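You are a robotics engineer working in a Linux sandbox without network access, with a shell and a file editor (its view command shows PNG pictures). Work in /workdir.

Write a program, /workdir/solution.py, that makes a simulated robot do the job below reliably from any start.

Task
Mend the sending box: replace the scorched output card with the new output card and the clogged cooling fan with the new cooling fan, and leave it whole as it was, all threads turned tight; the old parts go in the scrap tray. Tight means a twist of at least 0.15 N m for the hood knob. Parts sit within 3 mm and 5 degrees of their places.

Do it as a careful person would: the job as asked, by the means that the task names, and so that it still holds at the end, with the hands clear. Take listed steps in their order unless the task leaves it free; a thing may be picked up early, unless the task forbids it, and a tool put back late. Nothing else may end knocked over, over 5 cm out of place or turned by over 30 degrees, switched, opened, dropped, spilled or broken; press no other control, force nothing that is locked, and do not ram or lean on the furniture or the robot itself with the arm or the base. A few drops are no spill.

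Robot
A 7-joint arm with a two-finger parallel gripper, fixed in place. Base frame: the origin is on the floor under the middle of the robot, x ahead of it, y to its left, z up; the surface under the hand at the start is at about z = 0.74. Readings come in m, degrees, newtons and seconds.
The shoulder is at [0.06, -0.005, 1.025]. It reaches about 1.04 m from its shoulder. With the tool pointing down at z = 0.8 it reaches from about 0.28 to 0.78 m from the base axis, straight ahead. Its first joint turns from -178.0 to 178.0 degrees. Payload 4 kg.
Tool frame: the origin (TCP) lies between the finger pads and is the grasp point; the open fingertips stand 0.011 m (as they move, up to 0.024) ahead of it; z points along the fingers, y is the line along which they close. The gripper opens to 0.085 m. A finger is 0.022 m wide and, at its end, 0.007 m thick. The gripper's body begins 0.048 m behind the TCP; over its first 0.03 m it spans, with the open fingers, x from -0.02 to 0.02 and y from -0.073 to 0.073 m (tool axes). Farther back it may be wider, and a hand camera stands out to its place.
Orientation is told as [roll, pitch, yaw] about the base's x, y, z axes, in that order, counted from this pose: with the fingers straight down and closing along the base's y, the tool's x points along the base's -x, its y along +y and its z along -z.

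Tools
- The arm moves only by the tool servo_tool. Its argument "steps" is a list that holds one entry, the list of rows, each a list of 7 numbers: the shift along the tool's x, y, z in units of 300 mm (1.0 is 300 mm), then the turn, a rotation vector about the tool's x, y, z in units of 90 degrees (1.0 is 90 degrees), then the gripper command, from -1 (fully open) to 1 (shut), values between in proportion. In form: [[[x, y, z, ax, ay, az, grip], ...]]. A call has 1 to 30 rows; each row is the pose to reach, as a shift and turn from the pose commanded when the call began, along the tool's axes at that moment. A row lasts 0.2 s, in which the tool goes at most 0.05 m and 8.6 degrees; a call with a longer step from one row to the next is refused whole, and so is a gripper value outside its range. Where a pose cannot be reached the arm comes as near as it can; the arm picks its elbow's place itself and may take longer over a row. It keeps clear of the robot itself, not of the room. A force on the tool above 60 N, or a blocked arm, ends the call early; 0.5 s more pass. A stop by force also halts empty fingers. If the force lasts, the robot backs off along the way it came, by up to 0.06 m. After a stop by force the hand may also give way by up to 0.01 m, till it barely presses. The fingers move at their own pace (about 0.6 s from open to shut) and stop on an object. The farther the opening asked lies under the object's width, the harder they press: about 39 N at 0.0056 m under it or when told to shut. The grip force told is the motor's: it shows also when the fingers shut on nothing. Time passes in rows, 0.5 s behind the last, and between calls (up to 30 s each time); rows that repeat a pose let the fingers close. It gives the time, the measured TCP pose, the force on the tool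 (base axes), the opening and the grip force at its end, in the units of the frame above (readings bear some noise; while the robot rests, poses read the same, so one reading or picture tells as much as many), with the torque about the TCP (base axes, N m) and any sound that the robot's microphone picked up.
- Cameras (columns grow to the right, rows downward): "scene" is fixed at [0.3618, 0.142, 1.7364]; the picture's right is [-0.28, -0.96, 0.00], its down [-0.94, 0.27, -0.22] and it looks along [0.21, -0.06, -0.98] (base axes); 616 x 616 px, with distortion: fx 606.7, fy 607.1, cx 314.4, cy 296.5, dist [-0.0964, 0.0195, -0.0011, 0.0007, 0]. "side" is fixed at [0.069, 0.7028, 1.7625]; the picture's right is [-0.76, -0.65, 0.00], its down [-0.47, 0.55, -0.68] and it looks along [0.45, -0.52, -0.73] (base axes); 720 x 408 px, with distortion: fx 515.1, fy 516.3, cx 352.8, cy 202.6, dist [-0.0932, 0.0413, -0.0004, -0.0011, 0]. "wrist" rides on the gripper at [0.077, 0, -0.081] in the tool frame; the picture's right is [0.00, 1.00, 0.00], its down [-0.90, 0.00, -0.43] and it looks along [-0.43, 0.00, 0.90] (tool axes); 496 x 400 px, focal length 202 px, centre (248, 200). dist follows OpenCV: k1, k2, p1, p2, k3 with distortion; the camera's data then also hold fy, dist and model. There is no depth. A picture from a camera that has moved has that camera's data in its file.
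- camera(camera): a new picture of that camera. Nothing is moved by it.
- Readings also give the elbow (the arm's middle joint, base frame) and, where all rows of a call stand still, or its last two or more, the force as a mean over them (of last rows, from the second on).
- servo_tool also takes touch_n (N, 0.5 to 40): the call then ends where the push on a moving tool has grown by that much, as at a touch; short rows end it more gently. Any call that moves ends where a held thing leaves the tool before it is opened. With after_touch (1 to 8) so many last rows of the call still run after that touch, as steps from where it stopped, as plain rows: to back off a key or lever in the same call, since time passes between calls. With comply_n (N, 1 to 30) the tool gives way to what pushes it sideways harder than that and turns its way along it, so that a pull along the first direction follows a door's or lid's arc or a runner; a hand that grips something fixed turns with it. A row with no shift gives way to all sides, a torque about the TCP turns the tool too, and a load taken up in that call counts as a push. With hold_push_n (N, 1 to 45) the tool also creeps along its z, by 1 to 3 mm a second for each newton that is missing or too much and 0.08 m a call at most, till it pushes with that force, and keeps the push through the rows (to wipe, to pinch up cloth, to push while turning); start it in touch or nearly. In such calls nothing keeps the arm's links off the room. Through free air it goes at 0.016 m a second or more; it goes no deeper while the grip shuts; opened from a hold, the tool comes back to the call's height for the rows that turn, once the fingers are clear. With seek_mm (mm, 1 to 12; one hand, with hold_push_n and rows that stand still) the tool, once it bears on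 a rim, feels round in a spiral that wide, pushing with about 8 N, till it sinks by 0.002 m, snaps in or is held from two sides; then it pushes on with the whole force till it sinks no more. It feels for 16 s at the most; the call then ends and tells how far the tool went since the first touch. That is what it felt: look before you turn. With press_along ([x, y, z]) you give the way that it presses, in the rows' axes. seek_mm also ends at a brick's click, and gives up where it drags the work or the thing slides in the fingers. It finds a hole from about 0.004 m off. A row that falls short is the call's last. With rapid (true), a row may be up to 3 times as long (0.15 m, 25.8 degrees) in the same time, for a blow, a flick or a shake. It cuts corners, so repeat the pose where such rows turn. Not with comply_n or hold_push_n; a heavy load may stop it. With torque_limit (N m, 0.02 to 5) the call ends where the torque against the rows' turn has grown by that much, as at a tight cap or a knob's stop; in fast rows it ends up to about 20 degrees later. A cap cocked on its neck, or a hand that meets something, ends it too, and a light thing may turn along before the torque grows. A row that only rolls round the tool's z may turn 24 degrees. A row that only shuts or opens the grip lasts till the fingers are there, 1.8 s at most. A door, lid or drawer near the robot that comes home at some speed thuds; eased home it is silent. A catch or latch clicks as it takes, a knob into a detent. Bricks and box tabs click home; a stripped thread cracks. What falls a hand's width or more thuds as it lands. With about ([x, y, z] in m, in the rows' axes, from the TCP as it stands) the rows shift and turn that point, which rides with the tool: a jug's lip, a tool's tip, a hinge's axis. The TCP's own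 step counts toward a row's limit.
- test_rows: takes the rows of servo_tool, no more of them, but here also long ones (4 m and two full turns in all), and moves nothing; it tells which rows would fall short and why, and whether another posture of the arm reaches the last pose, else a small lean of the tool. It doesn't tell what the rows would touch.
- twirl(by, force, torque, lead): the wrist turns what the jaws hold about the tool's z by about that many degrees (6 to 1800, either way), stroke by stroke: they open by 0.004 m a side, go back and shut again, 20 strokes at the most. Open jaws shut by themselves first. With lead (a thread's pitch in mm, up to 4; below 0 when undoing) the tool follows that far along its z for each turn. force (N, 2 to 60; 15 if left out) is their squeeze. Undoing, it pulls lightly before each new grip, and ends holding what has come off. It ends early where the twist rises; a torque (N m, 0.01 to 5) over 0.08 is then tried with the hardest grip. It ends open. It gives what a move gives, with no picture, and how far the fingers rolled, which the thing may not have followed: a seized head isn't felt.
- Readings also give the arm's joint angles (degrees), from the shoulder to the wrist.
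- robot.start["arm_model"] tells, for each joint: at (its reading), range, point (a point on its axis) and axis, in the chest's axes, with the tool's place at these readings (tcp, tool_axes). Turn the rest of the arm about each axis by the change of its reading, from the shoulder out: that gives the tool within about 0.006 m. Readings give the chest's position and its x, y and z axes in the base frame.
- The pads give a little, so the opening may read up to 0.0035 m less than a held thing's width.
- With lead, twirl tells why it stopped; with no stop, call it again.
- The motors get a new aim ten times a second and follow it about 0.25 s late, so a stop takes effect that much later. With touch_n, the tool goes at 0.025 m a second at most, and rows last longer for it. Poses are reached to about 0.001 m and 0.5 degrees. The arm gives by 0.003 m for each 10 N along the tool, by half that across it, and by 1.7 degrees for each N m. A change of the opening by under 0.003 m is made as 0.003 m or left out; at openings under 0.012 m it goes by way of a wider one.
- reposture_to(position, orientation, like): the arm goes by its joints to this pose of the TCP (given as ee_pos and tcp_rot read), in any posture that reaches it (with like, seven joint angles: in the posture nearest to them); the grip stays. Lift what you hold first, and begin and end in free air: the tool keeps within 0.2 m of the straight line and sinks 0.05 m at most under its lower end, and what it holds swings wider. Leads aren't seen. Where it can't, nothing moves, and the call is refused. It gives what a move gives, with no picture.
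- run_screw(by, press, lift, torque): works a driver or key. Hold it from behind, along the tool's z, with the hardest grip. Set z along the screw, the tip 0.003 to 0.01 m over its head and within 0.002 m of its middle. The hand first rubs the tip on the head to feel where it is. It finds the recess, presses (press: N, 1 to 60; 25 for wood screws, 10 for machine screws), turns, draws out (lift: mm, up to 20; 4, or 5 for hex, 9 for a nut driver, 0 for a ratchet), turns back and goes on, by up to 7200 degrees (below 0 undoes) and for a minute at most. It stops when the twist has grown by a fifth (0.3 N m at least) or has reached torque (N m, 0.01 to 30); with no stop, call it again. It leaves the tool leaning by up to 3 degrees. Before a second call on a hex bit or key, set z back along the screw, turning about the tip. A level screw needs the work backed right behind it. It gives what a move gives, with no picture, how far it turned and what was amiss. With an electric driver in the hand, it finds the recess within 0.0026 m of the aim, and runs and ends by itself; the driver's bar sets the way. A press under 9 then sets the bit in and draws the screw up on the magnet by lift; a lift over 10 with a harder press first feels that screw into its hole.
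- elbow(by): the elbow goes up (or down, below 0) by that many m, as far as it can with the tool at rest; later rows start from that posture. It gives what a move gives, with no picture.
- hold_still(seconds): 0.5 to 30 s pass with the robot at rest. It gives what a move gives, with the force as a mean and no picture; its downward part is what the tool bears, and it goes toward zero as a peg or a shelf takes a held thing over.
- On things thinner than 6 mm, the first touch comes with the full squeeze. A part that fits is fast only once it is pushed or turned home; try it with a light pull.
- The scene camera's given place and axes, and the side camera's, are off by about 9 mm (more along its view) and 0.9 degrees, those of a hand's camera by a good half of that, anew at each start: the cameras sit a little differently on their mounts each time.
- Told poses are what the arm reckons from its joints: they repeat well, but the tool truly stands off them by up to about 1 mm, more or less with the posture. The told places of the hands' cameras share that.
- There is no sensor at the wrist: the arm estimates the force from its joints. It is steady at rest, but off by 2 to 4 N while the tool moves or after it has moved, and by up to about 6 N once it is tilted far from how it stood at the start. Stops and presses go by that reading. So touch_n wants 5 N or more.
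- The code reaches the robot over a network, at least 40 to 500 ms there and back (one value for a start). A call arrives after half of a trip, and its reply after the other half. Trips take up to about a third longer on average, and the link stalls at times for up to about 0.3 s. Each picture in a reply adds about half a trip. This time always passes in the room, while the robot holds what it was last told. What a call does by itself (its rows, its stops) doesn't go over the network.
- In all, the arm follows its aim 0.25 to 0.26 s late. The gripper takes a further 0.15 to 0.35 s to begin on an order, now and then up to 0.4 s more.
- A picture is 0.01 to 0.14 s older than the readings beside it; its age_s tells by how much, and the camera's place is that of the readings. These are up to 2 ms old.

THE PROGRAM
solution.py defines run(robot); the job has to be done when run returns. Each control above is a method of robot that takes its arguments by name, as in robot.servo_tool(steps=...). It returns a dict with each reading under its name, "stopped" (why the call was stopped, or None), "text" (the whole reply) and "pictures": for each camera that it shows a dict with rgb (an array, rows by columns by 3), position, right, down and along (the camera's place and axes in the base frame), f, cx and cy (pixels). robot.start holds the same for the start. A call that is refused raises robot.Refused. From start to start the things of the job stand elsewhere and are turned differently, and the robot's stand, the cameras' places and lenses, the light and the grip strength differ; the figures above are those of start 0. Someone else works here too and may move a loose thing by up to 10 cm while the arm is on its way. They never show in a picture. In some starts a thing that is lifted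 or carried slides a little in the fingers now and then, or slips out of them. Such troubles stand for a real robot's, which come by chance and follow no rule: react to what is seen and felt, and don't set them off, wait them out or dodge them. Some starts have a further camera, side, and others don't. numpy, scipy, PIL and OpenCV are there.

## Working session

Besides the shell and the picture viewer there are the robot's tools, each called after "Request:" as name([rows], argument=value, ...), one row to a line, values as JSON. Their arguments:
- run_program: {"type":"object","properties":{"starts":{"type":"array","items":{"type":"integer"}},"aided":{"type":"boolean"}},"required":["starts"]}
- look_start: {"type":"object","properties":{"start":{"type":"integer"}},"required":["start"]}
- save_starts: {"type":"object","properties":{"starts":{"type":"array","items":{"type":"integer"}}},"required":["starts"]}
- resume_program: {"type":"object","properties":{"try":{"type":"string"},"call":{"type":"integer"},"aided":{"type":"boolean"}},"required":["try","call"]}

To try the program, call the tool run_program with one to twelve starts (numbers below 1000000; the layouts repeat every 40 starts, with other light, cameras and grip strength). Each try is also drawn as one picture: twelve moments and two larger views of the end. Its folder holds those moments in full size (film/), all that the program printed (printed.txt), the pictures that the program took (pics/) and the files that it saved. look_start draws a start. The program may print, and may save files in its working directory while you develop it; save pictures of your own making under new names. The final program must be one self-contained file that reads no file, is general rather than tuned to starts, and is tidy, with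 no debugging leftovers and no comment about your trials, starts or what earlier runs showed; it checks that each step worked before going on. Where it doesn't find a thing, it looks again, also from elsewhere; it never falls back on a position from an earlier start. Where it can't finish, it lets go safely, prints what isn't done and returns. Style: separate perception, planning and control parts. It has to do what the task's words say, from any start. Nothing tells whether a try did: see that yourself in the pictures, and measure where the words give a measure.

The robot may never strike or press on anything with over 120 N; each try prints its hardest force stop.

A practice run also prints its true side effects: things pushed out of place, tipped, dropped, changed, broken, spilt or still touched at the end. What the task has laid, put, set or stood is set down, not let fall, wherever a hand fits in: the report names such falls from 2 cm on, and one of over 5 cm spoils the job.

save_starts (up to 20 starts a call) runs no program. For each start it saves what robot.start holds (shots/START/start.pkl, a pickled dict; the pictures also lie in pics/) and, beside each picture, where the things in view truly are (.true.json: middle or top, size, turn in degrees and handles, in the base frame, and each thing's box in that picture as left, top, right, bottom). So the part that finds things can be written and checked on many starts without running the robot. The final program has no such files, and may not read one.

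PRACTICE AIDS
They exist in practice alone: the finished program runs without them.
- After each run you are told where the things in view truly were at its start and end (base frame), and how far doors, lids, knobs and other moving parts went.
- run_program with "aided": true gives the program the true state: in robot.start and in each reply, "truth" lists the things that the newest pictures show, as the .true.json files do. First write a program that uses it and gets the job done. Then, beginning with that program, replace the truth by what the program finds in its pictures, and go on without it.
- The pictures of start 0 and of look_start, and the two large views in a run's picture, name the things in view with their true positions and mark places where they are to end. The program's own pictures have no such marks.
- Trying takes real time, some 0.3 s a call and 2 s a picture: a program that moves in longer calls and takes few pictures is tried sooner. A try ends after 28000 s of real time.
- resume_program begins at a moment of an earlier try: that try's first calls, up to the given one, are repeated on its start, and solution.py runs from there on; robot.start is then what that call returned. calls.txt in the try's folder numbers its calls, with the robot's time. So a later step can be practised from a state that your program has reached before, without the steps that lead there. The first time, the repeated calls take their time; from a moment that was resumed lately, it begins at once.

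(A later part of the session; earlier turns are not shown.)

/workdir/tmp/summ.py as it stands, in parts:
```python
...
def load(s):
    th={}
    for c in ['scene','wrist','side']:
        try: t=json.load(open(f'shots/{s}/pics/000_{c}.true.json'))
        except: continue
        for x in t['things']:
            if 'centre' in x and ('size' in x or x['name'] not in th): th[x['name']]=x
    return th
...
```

View /workdir/tmp/m8.png

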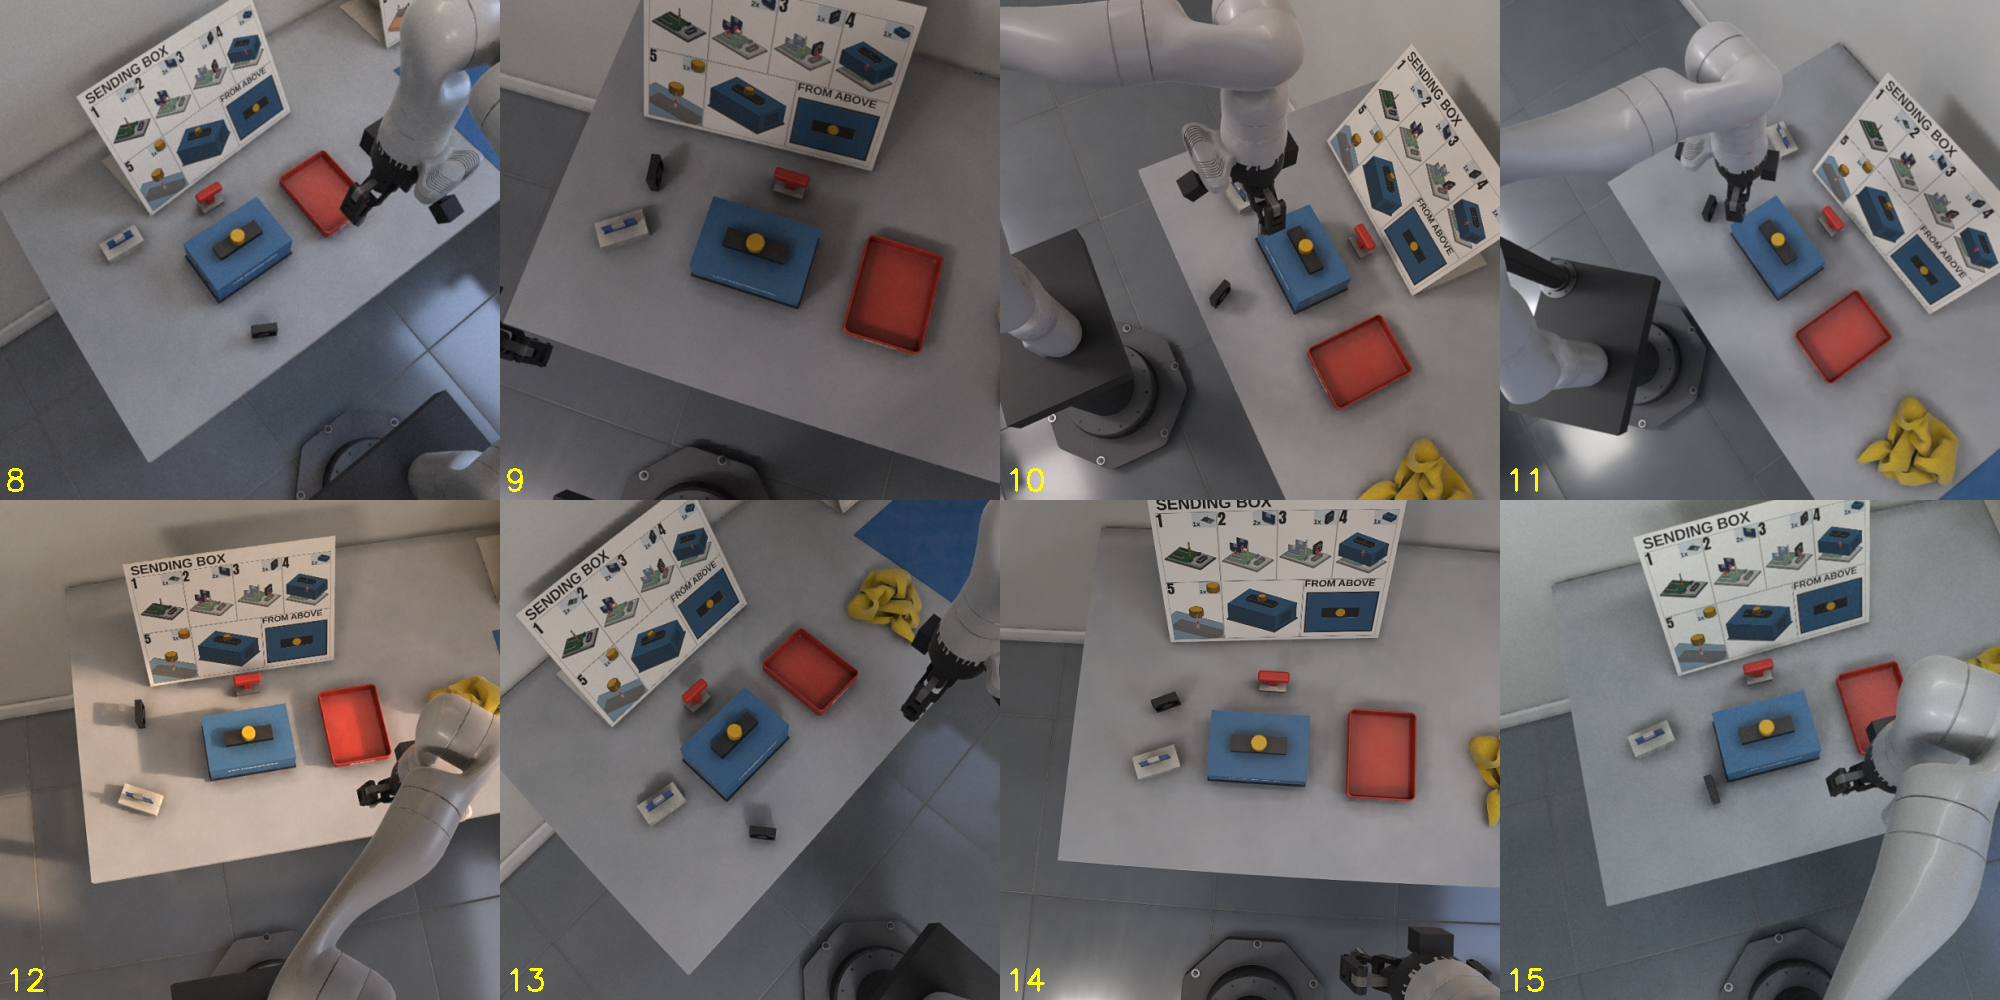

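```bash
cd /workdir; python3 -c "
import pickle,cv2
d=pickle.load(open('shots/14/start.pkl','rb'))
im=d['pictures']['scene']['rgb'][:,:,::-1]
cv2.imwrite('tmp/a.png',cv2.resize(im[0:260,170:520],None,fx=4,fy=4,interpolation=cv2.INTER_CUBIC))
"; cat > tmp/mont2.py <<'E'
import pickle,numpy as np,cv2
ims=[]
for s in range(16,40):
    d=pickle.load(open(f'shots/{s}/start.pkl','rb'))
    im=cv2.resize(d['pictures']['scene']['rgb'][:,:,::-1],(330,330),interpolation=cv2.INTER_AREA)
    cv2.putText(im,str(s),(5,320),0,1,(0,255,255),2)
    ims.append(im)
cv2.imwrite(f'tmp/mm.png',np.vstack([np.hstack(ims[i:i+6]) for i in range(0,24,6)]))
E
python3 tmp/mont2.py
```

```text
(no output)
```

View /workdir/tmp/a.png

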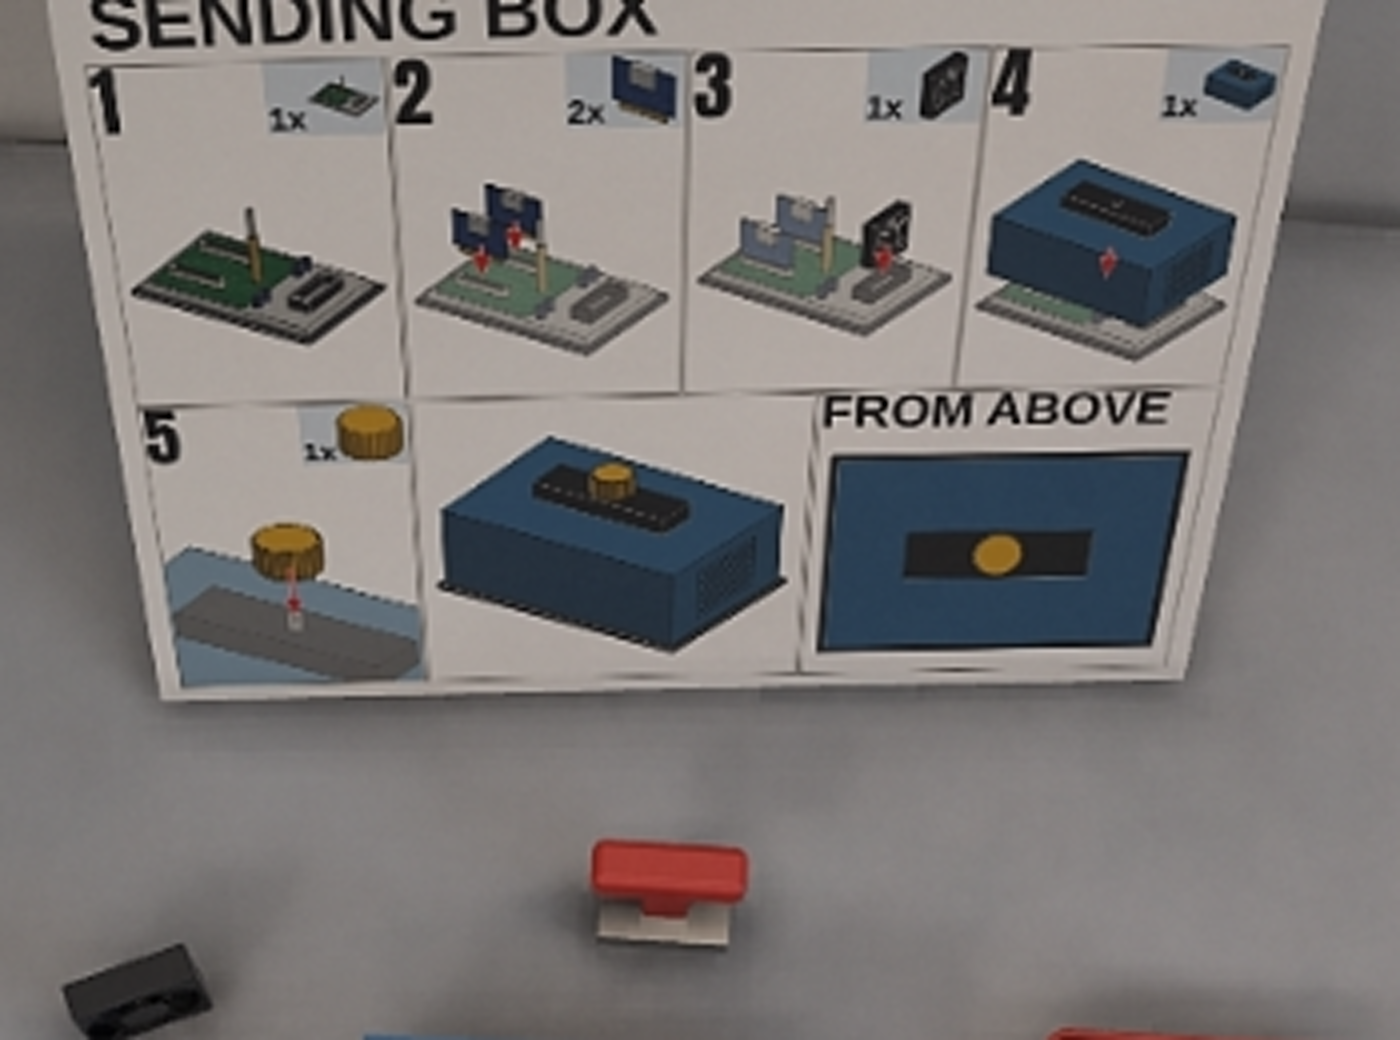

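View /workdir/tmp/mm.png

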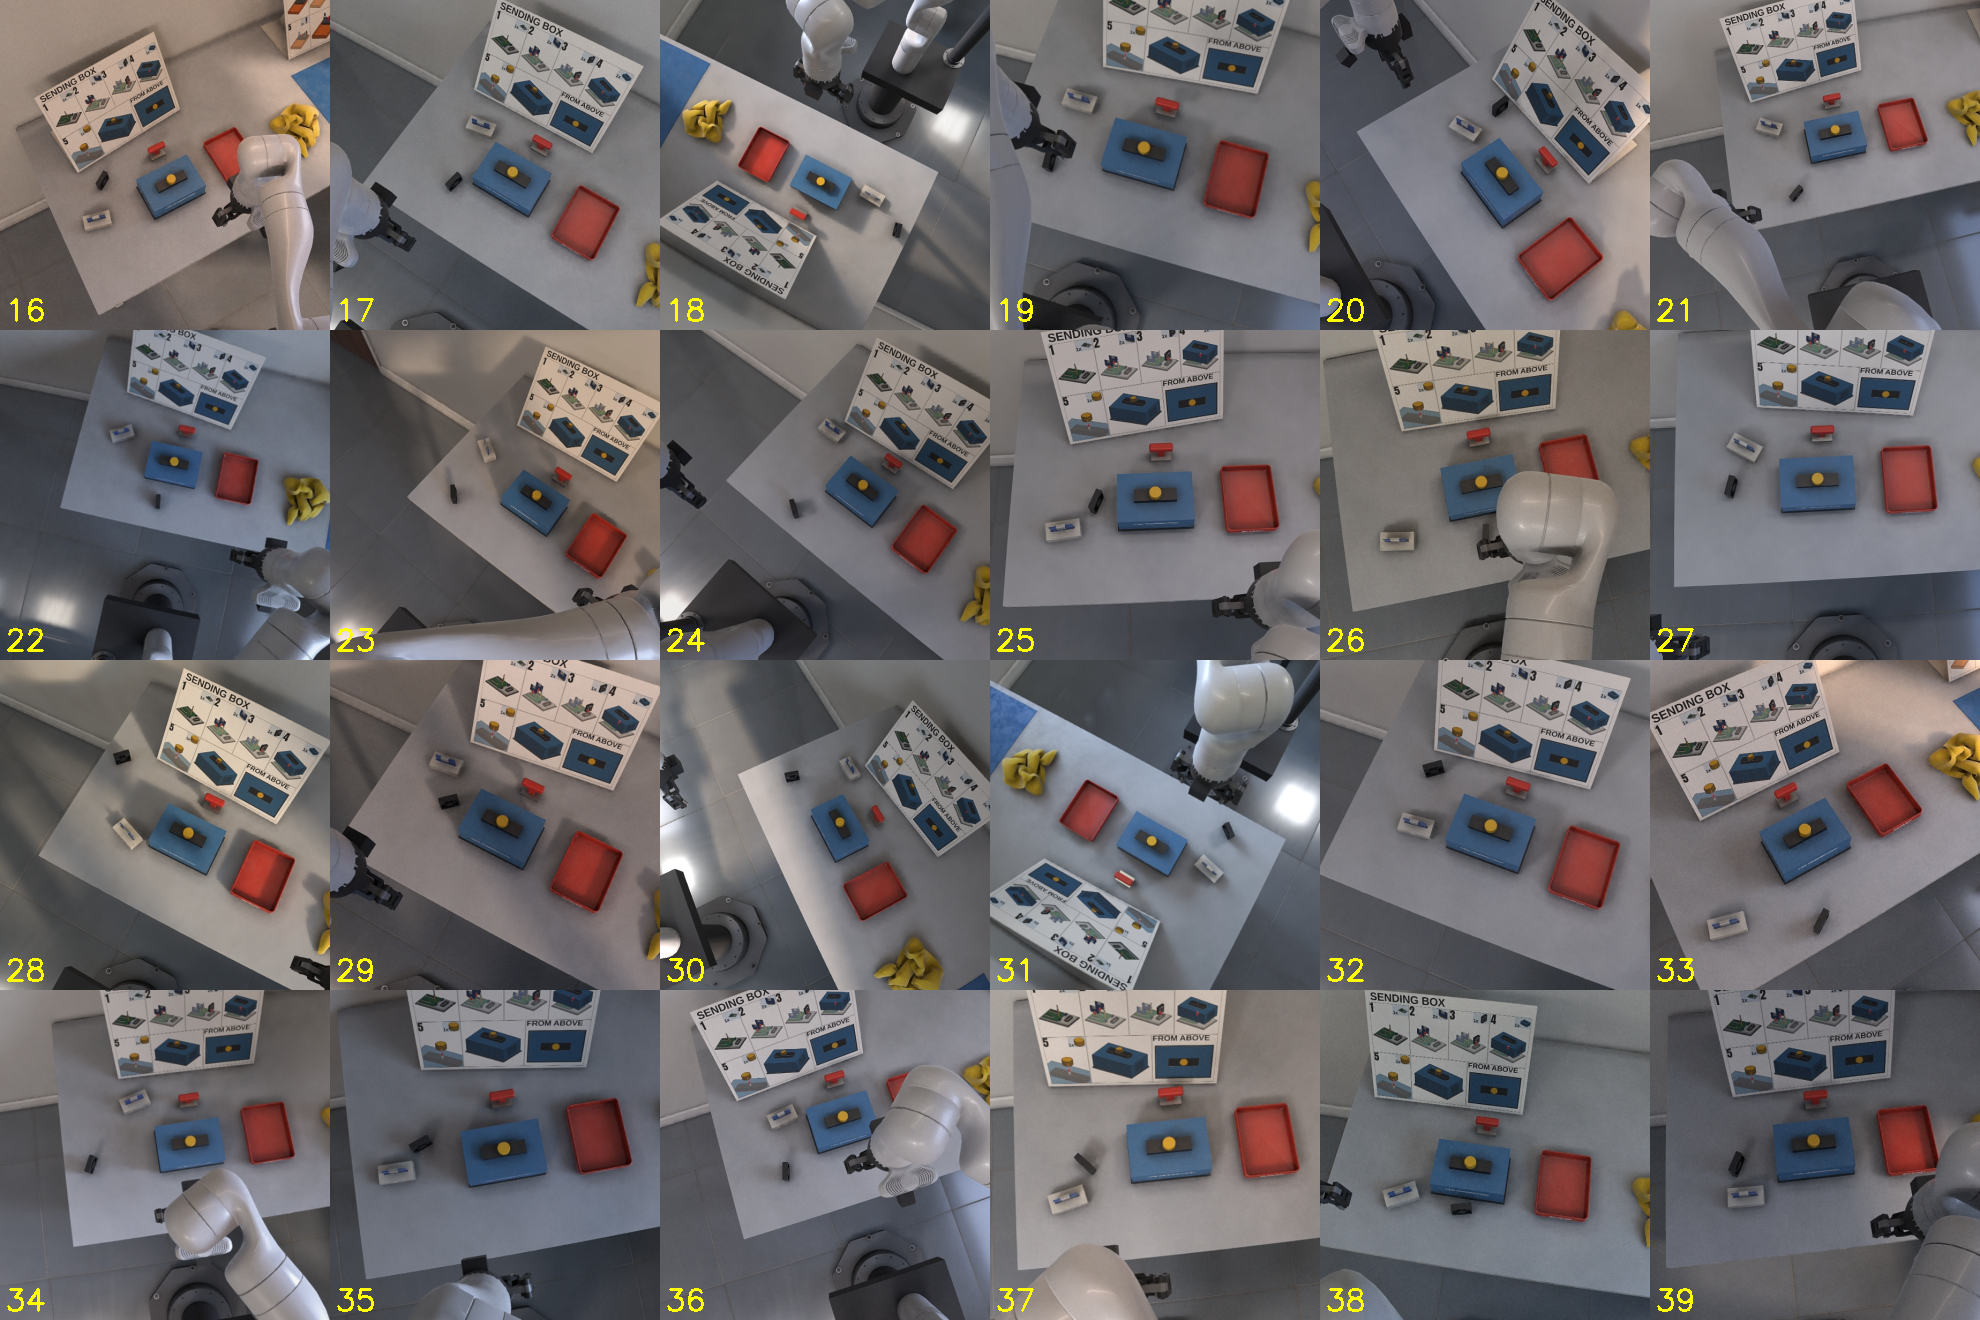

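```bash
cd /workdir
cat > lib0.py <<'E'
import numpy as np, pickle, cv2
from scipy.spatial.transform import Rotation as Rot
R0=np.diag([-1.,1.,-1.])
def rpy2R(r): return Rot.from_euler('xyz',r,degrees=True).as_matrix()@R0
def R2rpy(R): return Rot.from_matrix(R@R0.T).as_euler('xyz',degrees=True)
def down(yaw,pitch=0,roll=0): return rpy2R([roll,pitch,yaw])
def gcmd(w): return float(np.clip(1-2*w/0.085,-1,1))
class Arm:
    def __init__(s,robot):
        s.r=robot; s.last=robot.start; s.sync(); s.g=-1.0 if robot.start['grip_force']<5 else 1.0; s.n=0
        if robot.start['grip_force']<5: s.g=gcmd(robot.start['width'])
    def sync(s):
        s.p=np.array(s.last['ee_pos']); s.R=rpy2R(s.last['tcp_rot'])
    def log(s,tag,o,full=False):
        s.last=o
        print(tag,'t',o['time_s'],'p',o['ee_pos'],'r',o['tcp_rot'],'F',o['ft_force'],'T',o['torque'],'w',o['width'],o['grip_force'],'q',o.get('joint angles'),'stop',o['stopped'],'pics',list(o.get('pictures',{})))
        if full: print(o['text'])
        return o
    def move(s,p=None,R=None,g=None,v=0.04,w=8.0,hold=0,full=False,**kw):
        p=s.p if p is None else np.array(p,float); R=s.R if R is None else R
        if g is not None: s.g=g
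        d=p-s.p; rv=Rot.from_matrix(s.R.T@R).as_rotvec(degrees=True)
        n=max(1,int(np.ceil(max(np.linalg.norm(d)/v,np.linalg.norm(rv)/w))))
        p0,Rs=s.p.copy(),s.R.copy()
        poses=[(p0+d*k/n,Rs@Rot.from_rotvec(rv*k/n,degrees=True).as_matrix()) for k in range(1,n+1)]
        poses+=[poses[-1]]*hold
        for i in range(0,len(poses),30):
            ch=poses[i:i+30]
            rows=[[*(s.R.T@(a-s.p)/0.3),*(Rot.from_matrix(s.R.T@b).as_rotvec(degrees=True)/90),s.g] for a,b in ch]
            o=s.r.servo_tool(steps=[[[float(x) for x in r] for r in rows]],**kw)
            s.p,s.R=ch[-1]
            s.log('move',o,full or bool(o['stopped']))
            if o['stopped']: s.sync(); break
        return o
    def snap(s,name,cam='wrist'):
        o=s.r.camera(camera=cam)
        pic=o['pictures'][cam]
        pickle.dump({'pic':pic,'pos':s.last['ee_pos'],'rot':s.last['tcp_rot'],'width':s.last['width'],'truth':o.get('truth')},open(f'{name}.pkl','wb'))
        cv2.imwrite(f'{name}.png',pic['rgb'][:,:,::-1])
        return o
def truth(o):
    t=o['truth']
    return {x['name']:x for x in t if 'centre' in x}
E
cat > solution.py <<'E'
import sys; sys.path.insert(0,'/workdir')
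from lib0 import *
import os
def run(robot):
    print(os.getcwd(), [m for m in dir(robot) if not m.startswith('_')])
    print(robot.start['truth'])
    a=Arm(robot); T=truth(robot.start)
    k=np.array(T['hood knob']['centre'])
    a.move([k[0],k[1],0.95],down(0),full=True)
    o=a.snap('k1'); print({kk:v for kk,v in o.items() if kk!='pictures'})
    a.move([k[0],k[1],0.88]); a.snap('k2')
    a.move([k[0],k[1],0.853],g=gcmd(0.045),v=0.01); a.snap('k3')
    o=robot.twirl(by=-720,lead=-1.0); a.log('twirl',o,True); a.sync()
    a.snap('k4')
E
```

```text
(no output)
```

Request:
run_program(starts=[0], aided=true)

```text
start 0: the program ran to its end; ended at 67 s after 8 calls; force stops 0; side effects: none; picture: runs/003_start0/film.png
truly, at the start (base frame, m): cooling fan middle [0.554, 0.281, 0.765], turned 44.0 degrees; sending box hood middle [0.625, 0.03, 0.787], turned -90.0 degrees; output card middle [0.758, 0.144, 0.766], turned -56.0 degrees; hood knob middle [0.625, 0.03, 0.835], turned -90.0 degrees; scrap tray top [0.63, -0.205, 0.744], turned -90.0 degrees; scrap tray middle [0.63, -0.205, 0.755], turned -90.0 degrees; sending box middle [0.625, 0.03, 0.788], turned -90.0 degrees
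truly, at the end (base frame, m): cooling fan middle [0.554, 0.281, 0.765], turned 44.0 degrees; sending box hood middle [0.625, 0.03, 0.787], turned -90.0 degrees; output card middle [0.758, 0.144, 0.766], turned -56.0 degrees; hood knob middle [0.625, 0.03, 0.837], turned -89.0 degrees; scrap tray top [0.63, -0.205, 0.744], turned -90.0 degrees; sending box middle [0.625, 0.03, 0.788], turned -90.0 degrees; module puller middle [0.76, 0.01, 0.772], turned 180.0 degrees; spares holder middle [0.758, 0.144, 0.751], turned -56.0 degrees; scrap tray middle [0.63, -0.205, 0.755], turned -90.0 degrees; sending box leaflet middle [0.942, 0.049, 0.873], turned -95.0 degrees
hest position: [-0.0001, -0.0002, 1.0247]
chest axes: [[1.0, 0.0, 0.0], [0.0, 1.0, 0.0], [0.0, 0.0, 1.0]]
{'stopped': None, 'text': 'taken', 'taken': '', 'truth': [{'name': 'cooling fan', 'centre': [0.554, 0.281, 0.765], 'size': [0.015, 0.05, 0.05], 'yaw': 44.0, 'tilt': 0, 'foot_top_z': [0.74, 0.79]}, {'name': 'sending box hood', 'centre': [0.625, 0.03, 0.787], 'size': [0.18, 0.12, 0.08], 'yaw': -90.0, 'tilt': 0, 'foot_top_z': [0.747, 0.827]}, {'name': 'output card', 'centre': [0.758, 0.144, 0.766], 'size': [0.056, 0.008, 0.045], 'yaw': -56.0, 'tilt': 1, 'foot_top_z': [0.744, 0.789]}, {'name': 'hood knob', 'centre': [0.625, 0.03, 0.835], 'size': [0.028, 0.028, 0.017], 'yaw': -90.0, 'tilt': 0, 'foot_top_z': [0.827, 0.844]}, {'name': 'scrap tray', 'top': [0.63, -0.205, 0.744], 'size': [0.124, 0.164], 'yaw': -90.0}, {'name': 'sending box', 'centre': [0.625, 0.03, 0.788], 'size': [0.188, 0.128, 0.096], 'yaw': -90.0, 'tilt': 0, 'foot_top_z': [0.74, 0.836]}, {'name': 'module puller', 'centre': [0.76, 0.01, 0.772], 'size': [0.032, 0.06, 0.064], 'yaw': 180.0, 'tilt': 0, 'foot_top_z': [0.74, 0.804]}, {'name': 'spares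 holder', 'centre': [0.758, 0.144, 0.751], 'size': [0.084, 0.044, 0.022], 'yaw': -56.0, 'tilt': 0, 'foot_top_z': [0.74, 0.762]}, {'name': 'scrap tray', 'centre': [0.63, -0.205, 0.755], 'size': [0.13, 0.17, 0.03], 'yaw': -90.0, 'tilt': 0, 'foot_top_z': [0.74, 0.77]}, {'name': 'sending box leaflet', 'centre': [0.942, 0.049, 0.873], 'size': [0.42, 0.193, 0.265], 'yaw': -95.0, 'tilt': 0, 'foot_top_z': [0.74, 1.005]}]}
move t 4.7 p [0.6252, 0.0297, 0.8791] r [0.0, 0.0, 0.0] F [-1.0, -1.0, 0.4] T [0.24, -0.25, -0.17] w 0.0851 0.0 q [16.1, 44.2, 24.9, 75.0, -18.9, 64.8, -169.3] stop None pics []
move t 6.1 p [0.6249, 0.0302, 0.8529] r [0.0, 0.1, 0.0] F [-0.5, -1.0, 0.9] T [0.19, -0.04, 0.11] w 0.0452 0.1 q [16.9, 46.3, 26.2, 76.9, -21.2, 61.8, -167.6] stop None pics []
twirl t 67.0 p [0.6249, 0.0299, 0.8559] r [-0.1, -0.2, -179.3] F [-0.1, -1.4, 0.4] T [0.23, 0.02, -0.02] w 0.0422 0.0 q [-0.6, 44.9, -6.4, 75.6, 5.0, 60.0, -5.8] stop None pics []
time_s: 67.0
ee_pos: [0.6249, 0.0299, 0.8559]
tcp_rot: [-0.1, -0.2, -179.3]
ft_force: [-0.1, -1.4, 0.4]
mean force: [-0.08, -1.42, 0.44]
torque: [0.23, 0.02, -0.02]
width: 0.0422
grip_force: 0.0
joint angles: [-0.6, 44.9, -6.4, 75.6, 5.0, 60.0, -5.8]
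elbow: [0.357, -0.008, 1.323]
chest position: [-0.0001, -0.0002, 1.0247]
chest axes: [[1.0, 0.0, 0.0], [0.0, 1.0, 0.0], [0.0, 0.0, 1.0]]
fingers rolled: -720.0
strokes: 5
```

```bash
cd /workdir; ls -R runs/003_start0; cat runs/003_start0/calls.txt | cut -c1-300; head -c 600 runs/003_start0/printed.txt; cat > tmp/tile.py <<'E'
import sys,cv2,numpy as np
out=sys.argv[1]; sc=float(sys.argv[2]); cols=int(sys.argv[3])
ims=[]
for f in sys.argv[4:]:
    im=cv2.imread(f); im=cv2.resize(im,None,fx=sc,fy=sc,interpolation=cv2.INTER_CUBIC if sc>1 else cv2.INTER_AREA)
    cv2.putText(im,'/'.join(f.split('/')[-2:])[:-4],(5,16),0,0.5,(0,255,255),1); ims.append(im)
H=max(i.shape[0] for i in ims); W=max(i.shape[1] for i in ims)
ims=[cv2.copyMakeBorder(i,0,H-i.shape[0],0,W-i.shape[1],0) for i in ims]
while len(ims)%cols: ims.append(np.zeros_like(ims[0]))
cv2.imwrite(out,np.vstack([np.hstack(ims[i:i+cols]) for i in range(0,len(ims),cols)]))
E
python3 tmp/tile.py tmp/a.png 1.5 2 runs/003_start0/k[1-4].png
```

```text
runs/003_start0:
calls.txt
film
film.png
k1.pkl
k1.png
k2.pkl
k2.png
k3.pkl
k3.png
k4.pkl
k4.png
pics
printed.txt
solution.py

runs/003_start0/film:
00_0s.png
01_0s.png
02_6s.png
03_6s.png
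04_6s.png
05_6s.png
06_67s.png
07_67s.png
08_67s.png
09_67s.png
10_67s.png
11_67s.png

runs/003_start0/pics:
000_scene.json
000_scene.png
000_side.json
000_side.png
000_wrist.json
000_wrist.png
002_wrist.json
002_wrist.png
004_wrist.json
004_wrist.png
007_wrist.json
007_wrist.png
010_wrist.json
010_wrist.png
1 2.8 s servo_tool
2 2.9 s camera
3 4.7 s servo_tool
4 4.8 s camera
5 6.1 s servo_tool
6 6.2 s camera
7 67.0 s twirl
8 67.1 s camera
/workdir/runs/003_start0 ['Refused', 'start']
[{'name': 'cooling fan', 'centre': [0.554, 0.281, 0.765], 'size': [0.015, 0.05, 0.05], 'yaw': 44.0, 'tilt': 0, 'foot_top_z': [0.74, 0.79]}, {'name': 'sending box hood', 'centre': [0.625, 0.03, 0.787], 'size': [0.18, 0.12, 0.08], 'yaw': -90.0, 'tilt': 0, 'foot_top_z': [0.747, 0.827]}, {'name': 'output card', 'centre': [0.758, 0.144, 0.766], 'size': [0.056, 0.008, 0.045], 'yaw': -56.0, 'tilt': 1, 'foot_top_z': [0.744, 0.789]}, {'name': 'hood knob', 'centre': [0.625, 0.03, 0.835], 'size': [0.028, 0.028, 0.017], 'yaw': -90.0, 'tilt': 0, 'foot_top_z': [
```

View /workdir/tmp/a.png

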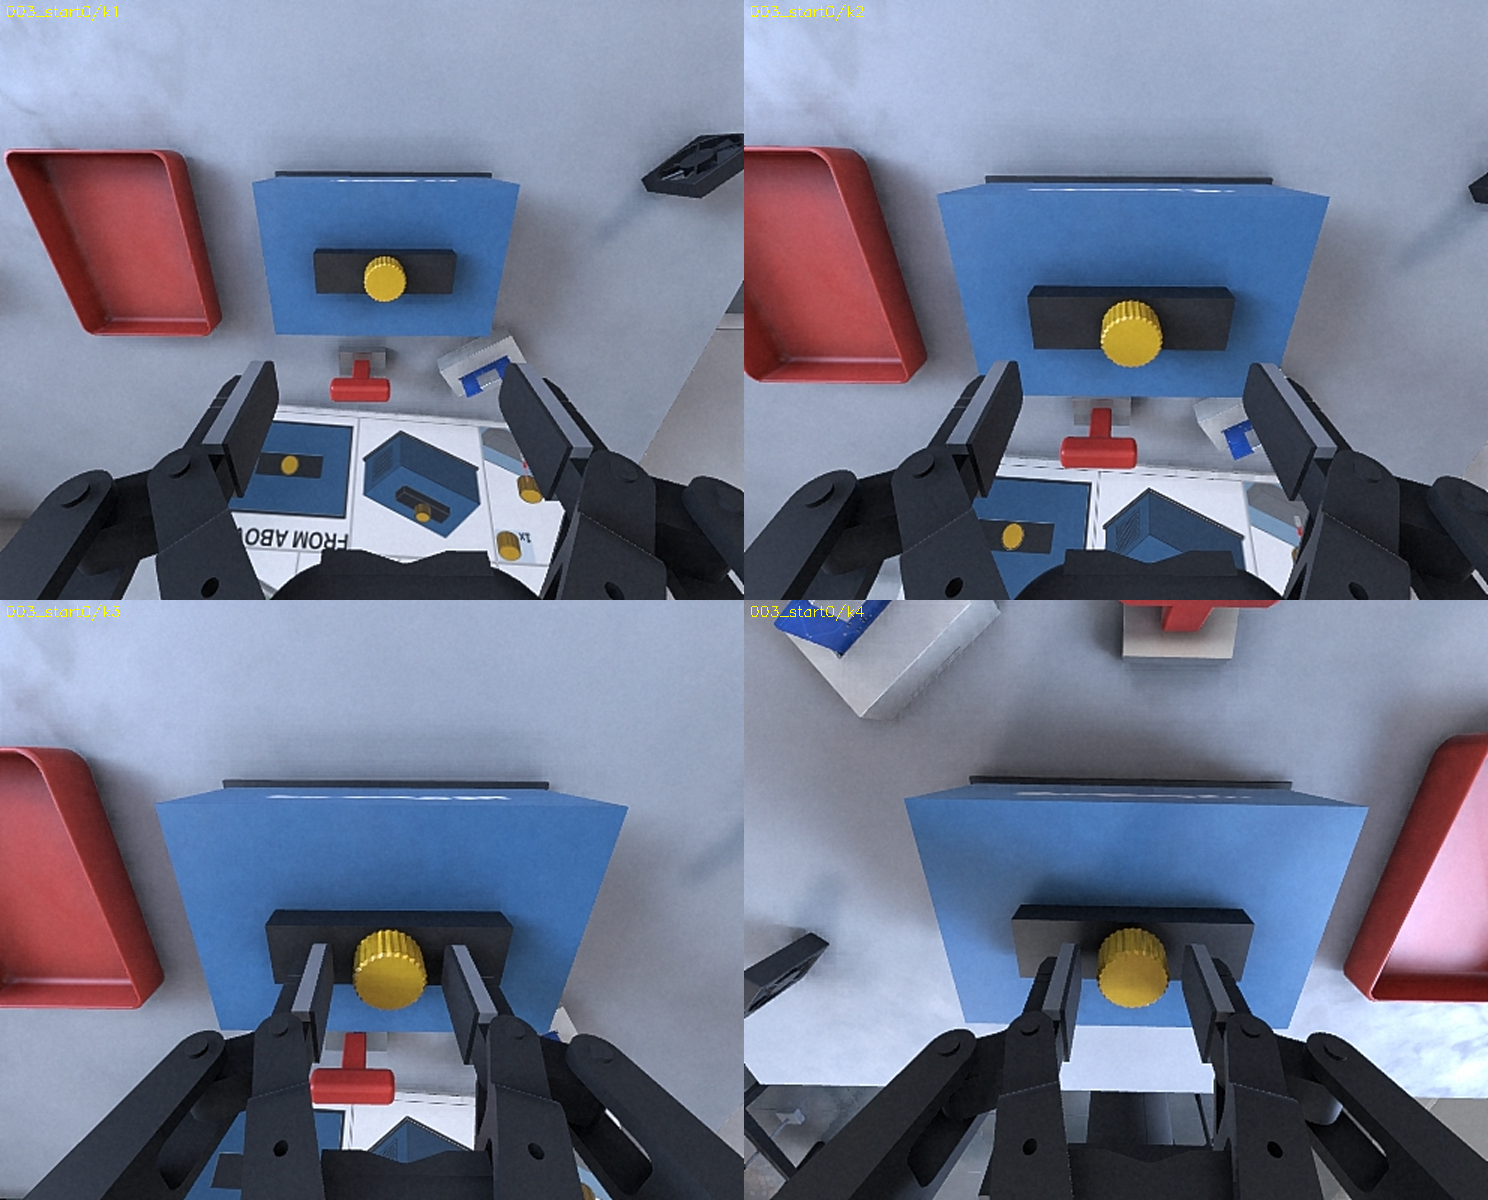

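```bash
cd /workdir; cat > solution.py <<'E'
import sys; sys.path.insert(0,'/workdir')
from lib0 import *
import os
def run(robot):
    a=Arm(robot); T=truth(robot.start)
    k=np.array(T['hood knob']['centre'])
    a.move([k[0],k[1],0.95],down(0))
    a.move([k[0],k[1],0.88])
    a.move([k[0],k[1],0.853],g=gcmd(0.045),v=0.01)
    for i in range(3):
        o=robot.twirl(by=-1800,lead=-1.0); a.log('twirl',o,True); a.sync()
        o2=a.snap(f'k4_{i}'); print(truth(o2)['hood knob'])
        if o['grip_force']>3: break
E
```

```text
(no output)
```

Request:
run_program(starts=[0], aided=true)

```text
start 0: the program ran to its end; ended at 191 s after 9 calls; force stops 0; side effects: sender knob is still touched; picture: runs/004_start0/film.png
truly, at the start (base frame, m): cooling fan middle [0.554, 0.281, 0.765], turned 44.0 degrees; sending box hood middle [0.625, 0.03, 0.787], turned -90.0 degrees; output card middle [0.758, 0.144, 0.766], turned -56.0 degrees; hood knob middle [0.625, 0.03, 0.835], turned -90.0 degrees; scrap tray top [0.63, -0.205, 0.744], turned -90.0 degrees; scrap tray middle [0.63, -0.205, 0.755], turned -90.0 degrees; sending box middle [0.625, 0.03, 0.788], turned -90.0 degrees
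truly, at the end (base frame, m): cooling fan middle [0.554, 0.281, 0.765], turned 44.0 degrees; sending box hood middle [0.625, 0.03, 0.787], turned -90.0 degrees; output card middle [0.758, 0.144, 0.766], turned -56.0 degrees; hood knob middle [0.625, 0.03, 0.846], turned -80.0 degrees; scrap tray top [0.63, -0.205, 0.744], turned -90.0 degrees; sending box middle [0.625, 0.03, 0.788], turned -90.0 degrees; module puller middle [0.76, 0.01, 0.772], turned 180.0 degrees; spares holder middle [0.758, 0.144, 0.751], turned -56.0 degrees; scrap tray middle [0.63, -0.205, 0.755], turned -90.0 degrees; sending box leaflet middle [0.942, 0.049, 0.873], turned -95.0 degrees
one pics []
move t 4.2 p [0.6249, 0.0296, 0.8531] r [0.0, 0.0, 0.0] F [-0.3, -1.3, 1.0] T [0.25, -0.03, -0.05] w 0.0452 0.1 q [16.8, 46.2, 26.2, 76.9, -21.2, 61.7, -167.6] stop None pics []
twirl t 67.7 p [0.625, 0.0302, 0.8553] r [-0.1, 0.1, -49.4] F [-0.4, -1.8, 0.2] T [0.29, -0.11, -0.09] w 0.0422 0.0 q [-15.9, 50.5, -37.5, 74.9, 31.2, 65.0, 105.9] stop None pics []
time_s: 67.7
ee_pos: [0.625, 0.0302, 0.8553]
tcp_rot: [-0.1, 0.1, -49.4]
ft_force: [-0.4, -1.8, 0.2]
mean force: [-0.43, -1.87, 0.21]
torque: [0.29, -0.11, -0.09]
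width: 0.0422
grip_force: 0.0
joint angles: [-15.9, 50.5, -37.5, 74.9, 31.2, 65.0, 105.9]
elbow: [0.3681, -0.095, 1.2949]
chest position: [-0.0001, -0.0002, 1.0247]
chest axes: [[1.0, 0.0, 0.0], [0.0, 1.0, 0.0], [0.0, 0.0, 1.0]]
fingers rolled: -850.0
strokes: 5
{'name': 'hood knob', 'centre': [0.625, 0.03, 0.838], 'size': [0.028, 0.028, 0.017], 'yaw': 40.0, 'tilt': 0, 'foot_top_z': [0.829, 0.846]}
twirl t 138.3 p [0.6255, 0.0305, 0.8576] r [-0.9, -0.1, 10.1] F [-0.8, -1.7, 0.6] T [0.32, -0.13, -0.05] w 0.0422 0.1 q [-18.6, 52.7, -45.2, 74.9, 38.6, 67.8, 160.4] stop None pics []
time_s: 138.3
ee_pos: [0.6255, 0.0305, 0.8576]
tcp_rot: [-0.9, -0.1, 10.1]
ft_force: [-0.8, -1.7, 0.6]
mean force: [-0.82, -1.72, 0.48]
torque: [0.32, -0.13, -0.05]
width: 0.0422
grip_force: 0.1
joint angles: [-18.6, 52.7, -45.2, 74.9, 38.6, 67.8, 160.4]
elbow: [0.372, -0.1119, 1.2839]
chest position: [-0.0001, -0.0002, 1.0247]
chest axes: [[1.0, 0.0, 0.0], [0.0, 1.0, 0.0], [0.0, 0.0, 1.0]]
fingers rolled: -780.0
strokes: 5
{'name': 'hood knob', 'centre': [0.625, 0.03, 0.84], 'size': [0.028, 0.028, 0.017], 'yaw': 100.0, 'tilt': 0, 'foot_top_z': [0.832, 0.849]}
twirl t 190.9 p [0.6247, 0.0297, 0.8639] r [-0.9, -0.3, 10.0] F [-0.2, -1.1, 0.5] T [0.19, -0.08, -0.3] w 0.0281 38.5 q [-18.5, 51.7, -44.6, 75.0, 37.5, 67.7, 161.0] stop it has come off its thread and is still held pics []
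time_s: 190.9
ee_pos: [0.6247, 0.0297, 0.8639]
tcp_rot: [-0.9, -0.3, 10.0]
ft_force: [-0.2, -1.1, 0.5]
torque: [0.19, -0.08, -0.3]
width: 0.0281
grip_force: 38.5
joint angles: [-18.5, 51.7, -44.6, 75.0, 37.5, 67.7, 161.0]
elbow: [0.368, -0.111, 1.2891]
chest position: [-0.0001, -0.0002, 1.0247]
chest axes: [[1.0, 0.0, 0.0], [0.0, 1.0, 0.0], [0.0, 0.0, 1.0]]
fingers rolled: -540.0
strokes: 4
stopped: it has come off its thread and is still held
{'name': 'hood knob', 'centre': [0.625, 0.03, 0.846], 'size': [0.028, 0.028, 0.017], 'yaw': -80.0, 'tilt': 1, 'foot_top_z': [0.837, 0.855]}
```

```bash
cd /workdir; cat runs/004_start0/printed.txt | cut -c1-400 | grep -v chest
```

```text
move t 2.0 p [0.6253, 0.0302, 0.9504] r [-0.1, 0.1, 0.0] F [-0.4, -1.1, 1.6] T [0.32, -0.13, -0.06] w 0.0851 0.1 q [14.2, 40.0, 22.0, 68.2, -14.3, 74.5, -173.0] stop None pics []
move t 3.0 p [0.6248, 0.0293, 0.8799] r [0.0, 0.0, 0.0] F [0.2, -2.1, 0.6] T [0.31, -0.03, 0.04] w 0.0851 0.1 q [16.1, 44.2, 25.0, 75.1, -19.0, 64.9, -169.2] stop None pics []
move t 4.2 p [0.6249, 0.0296, 0.8531] r [0.0, 0.0, 0.0] F [-0.3, -1.3, 1.0] T [0.25, -0.03, -0.05] w 0.0452 0.1 q [16.8, 46.2, 26.2, 76.9, -21.2, 61.7, -167.6] stop None pics []
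twirl t 67.7 p [0.625, 0.0302, 0.8553] r [-0.1, 0.1, -49.4] F [-0.4, -1.8, 0.2] T [0.29, -0.11, -0.09] w 0.0422 0.0 q [-15.9, 50.5, -37.5, 74.9, 31.2, 65.0, 105.9] stop None pics []
time_s: 67.7
ee_pos: [0.625, 0.0302, 0.8553]
tcp_rot: [-0.1, 0.1, -49.4]
ft_force: [-0.4, -1.8, 0.2]
mean force: [-0.43, -1.87, 0.21]
torque: [0.29, -0.11, -0.09]
width: 0.0422
grip_force: 0.0
joint angles: [-15.9, 50.5, -37.5, 74.9, 31.2, 65.0, 105.9]
elbow: [0.3681, -0.095, 1.2949]
fingers rolled: -850.0
strokes: 5
{'name': 'hood knob', 'centre': [0.625, 0.03, 0.838], 'size': [0.028, 0.028, 0.017], 'yaw': 40.0, 'tilt': 0, 'foot_top_z': [0.829, 0.846]}
twirl t 138.3 p [0.6255, 0.0305, 0.8576] r [-0.9, -0.1, 10.1] F [-0.8, -1.7, 0.6] T [0.32, -0.13, -0.05] w 0.0422 0.1 q [-18.6, 52.7, -45.2, 74.9, 38.6, 67.8, 160.4] stop None pics []
time_s: 138.3
ee_pos: [0.6255, 0.0305, 0.8576]
tcp_rot: [-0.9, -0.1, 10.1]
ft_force: [-0.8, -1.7, 0.6]
mean force: [-0.82, -1.72, 0.48]
torque: [0.32, -0.13, -0.05]
width: 0.0422
grip_force: 0.1
joint angles: [-18.6, 52.7, -45.2, 74.9, 38.6, 67.8, 160.4]
elbow: [0.372, -0.1119, 1.2839]
fingers rolled: -780.0
strokes: 5
{'name': 'hood knob', 'centre': [0.625, 0.03, 0.84], 'size': [0.028, 0.028, 0.017], 'yaw': 100.0, 'tilt': 0, 'foot_top_z': [0.832, 0.849]}
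twirl t 190.9 p [0.6247, 0.0297, 0.8639] r [-0.9, -0.3, 10.0] F [-0.2, -1.1, 0.5] T [0.19, -0.08, -0.3] w 0.0281 38.5 q [-18.5, 51.7, -44.6, 75.0, 37.5, 67.7, 161.0] stop it has come off its thread and is still held pics []
time_s: 190.9
ee_pos: [0.6247, 0.0297, 0.8639]
tcp_rot: [-0.9, -0.3, 10.0]
ft_force: [-0.2, -1.1, 0.5]
torque: [0.19, -0.08, -0.3]
width: 0.0281
grip_force: 38.5
joint angles: [-18.5, 51.7, -44.6, 75.0, 37.5, 67.7, 161.0]
elbow: [0.368, -0.111, 1.2891]
fingers rolled: -540.0
strokes: 4
stopped: it has come off its thread and is still held
{'name': 'hood knob', 'centre': [0.625, 0.03, 0.846], 'size': [0.028, 0.028, 0.017], 'yaw': -80.0, 'tilt': 1, 'foot_top_z': [0.837, 0.855]}
```

```bash
cd /workdir
cat > solution.py <<'E'
import sys; sys.path.insert(0,'/workdir')
from lib0 import *
import os
def run(robot):
    a=Arm(robot); a.g=1.0
    k=np.array([0.625,0.03])
    a.move(a.p+[0,0,0.03],v=0.01); a.snap('a1')
    a.move([0.47,-0.05,0.90],down(0)); a.snap('a2')
    a.move([0.47,-0.05,0.78])
    a.move([0.47,-0.05,0.76],touch_n=6,v=0.004)
    a.move(g=gcmd(0.05)); a.snap('a3')
    a.move([0.47,-0.05,0.90]); a.snap('a4')
    a.move([0.625,0.03,0.87]); a.snap('a5')
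    a.move([0.625,0.03,0.87],down(-90),g=gcmd(0.055)); a.snap('a6')
    a.move([0.625,0.03,0.840],v=0.01); a.snap('a7')
    a.move(g=1); 
    a.move([0.625,0.03,0.86],v=0.005);  a.snap('a8')
    a.move([0.625,0.03,0.95],v=0.01); o=a.snap('a9'); print(o['truth'])
    a.move([0.48,-0.2,0.95]); 
    a.move([0.48,-0.2,0.85]); 
    a.move([0.48,-0.2,0.825],touch_n=6,v=0.004)
    a.move(g=gcmd(0.055)); a.snap('a10')
    a.move([0.48,-0.2,0.92]); 
    a.move([0.625,0.03,0.92],down(0),g=-1); o=a.snap('b1'); print(o['truth'])
    o=a.snap('b1s','scene'); print(o['truth'])
E
```

```text
(no output)
```

Request:
resume_program(try="004_start0", call=8, aided=true)

```text
start 0: the program ran to its end; ended at 224 s after 30 calls; force stops 0; side effects: none; picture: runs/005_start0/film.png
truly, at the start (base frame, m): cooling fan middle [0.554, 0.281, 0.765], turned 44.0 degrees; sending box hood middle [0.625, 0.03, 0.787], turned -90.0 degrees; output card middle [0.758, 0.144, 0.766], turned -56.0 degrees; hood knob middle [0.625, 0.03, 0.835], turned -90.0 degrees; scrap tray top [0.63, -0.205, 0.744], turned -90.0 degrees; scrap tray middle [0.63, -0.205, 0.755], turned -90.0 degrees; sending box middle [0.625, 0.03, 0.788], turned -90.0 degrees
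truly, at the end (base frame, m): cooling fan middle [0.554, 0.281, 0.765], turned 44.0 degrees; sending box hood middle [0.48, -0.2, 0.78], turned -90.0 degrees; output card middle [0.651, 0.076, 0.779], turned -90.0 degrees; output card middle [0.758, 0.144, 0.766], turned -56.0 degrees; hood knob middle [0.47, -0.05, 0.748], turned -90.0 degrees; scorched output card middle [0.599, 0.076, 0.779], turned -90.0 degrees; clogged cooling fan middle [0.625, -0.032, 0.78], turned -90.0 degrees; scrap tray top [0.63, -0.205, 0.744], turned -90.0 degrees; sending box middle [0.625, 0.03, 0.788], turned -90.0 degrees; module puller middle [0.76, 0.01, 0.772], turned 180.0 degrees; spares holder middle [0.758, 0.144, 0.751], turned -56.0 degrees; scrap tray middle [0.63, -0.205, 0.755], turned -90.0 degrees; sending box leaflet middle [0.942, 0.049, 0.873], turned -95.0 degrees
25, 0.03, 0.788], 'size': [0.188, 0.128, 0.096], 'yaw': -90.0, 'tilt': 0, 'foot_top_z': [0.74, 0.836]}, {'name': 'module puller', 'centre': [0.76, 0.01, 0.772], 'size': [0.032, 0.06, 0.064], 'yaw': 180.0, 'tilt': 0, 'foot_top_z': [0.74, 0.804]}, {'name': 'spares holder', 'centre': [0.758, 0.144, 0.751], 'size': [0.084, 0.044, 0.022], 'yaw': -56.0, 'tilt': 0, 'foot_top_z': [0.74, 0.762]}, {'name': 'scrap tray', 'centre': [0.63, -0.205, 0.755], 'size': [0.13, 0.17, 0.03], 'yaw': -90.0, 'tilt': 0, 'foot_top_z': [0.74, 0.77]}, {'name': 'sending box leaflet', 'centre': [0.942, 0.049, 0.873], 'size': [0.42, 0.193, 0.265], 'yaw': -95.0, 'tilt': 0, 'foot_top_z': [0.74, 1.005]}]
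[{'name': 'cooling fan', 'centre': [0.554, 0.281, 0.765], 'size': [0.015, 0.05, 0.05], 'yaw': 44.0, 'tilt': 0, 'foot_top_z': [0.74, 0.79]}, {'name': 'sending box hood', 'centre': [0.48, -0.2, 0.78], 'size': [0.18, 0.12, 0.08], 'yaw': -90.0, 'tilt': 0, 'foot_top_z': [0.74, 0.82]}, {'name': 'output card', 'centre': [0.651, 0.076, 0.779], 'size': [0.056, 0.008, 0.045], 'yaw': -90.0, 'tilt': 0, 'foot_top_z': [0.756, 0.801]}, {'name': 'output card', 'centre': [0.758, 0.144, 0.766], 'size': [0.056, 0.008, 0.045], 'yaw': -56.0, 'tilt': 1, 'foot_top_z': [0.744, 0.789]}, {'name': 'hood knob', 'centre': [0.47, -0.05, 0.748], 'size': [0.028, 0.028, 0.017], 'yaw': -90.0, 'tilt': 0, 'foot_top_z': [0.74, 0.757]}, {'name': 'scorched output card', 'centre': [0.599, 0.076, 0.779], 'size': [0.056, 0.008, 0.045], 'yaw': -90.0, 'tilt': 0, 'foot_top_z': [0.756, 0.801]}, {'name': 'clogged cooling fan', 'centre': [0.625, -0.032, 0.78], 'size': [0.015, 0.05, 0.05], 'yaw': -90.0, 'tilt': 0, 'foot_top_z': [0.755, 0.805]}, {'name': 'scrap tray', 'top': [0.63, -0.205, 0.744], 'size': [0.124, 0.164], 'yaw': -90.0}, {'name': 'sending box', 'centre': [0.625, 0.03, 0.788], 'size': [0.188, 0.128, 0.096], 'yaw': -90.0, 'tilt': 0, 'foot_top_z': [0.74, 0.836]}, {'name': 'module puller', 'centre': [0.76, 0.01, 0.772], 'size': [0.032, 0.06, 0.064], 'yaw': 180.0, 'tilt': 0, 'foot_top_z': [0.74, 0.804]}, {'name': 'spares holder', 'centre': [0.758, 0.144, 0.751], 'size': [0.084, 0.044, 0.022], 'yaw': -56.0, 'tilt': 0, 'foot_top_z': [0.74, 0.762]}, {'name': 'scrap tray', 'centre': [0.63, -0.205, 0.755], 'size': [0.13, 0.17, 0.03], 'yaw': -90.0, 'tilt': 0, 'foot_top_z': [0.74, 0.77]}, {'name': 'sending box leaflet', 'centre': [0.942, 0.049, 0.873], 'size': [0.42, 0.193, 0.265], 'yaw': -95.0, 'tilt': 0, 'foot_top_z':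 [0.74, 1.005]}]
```

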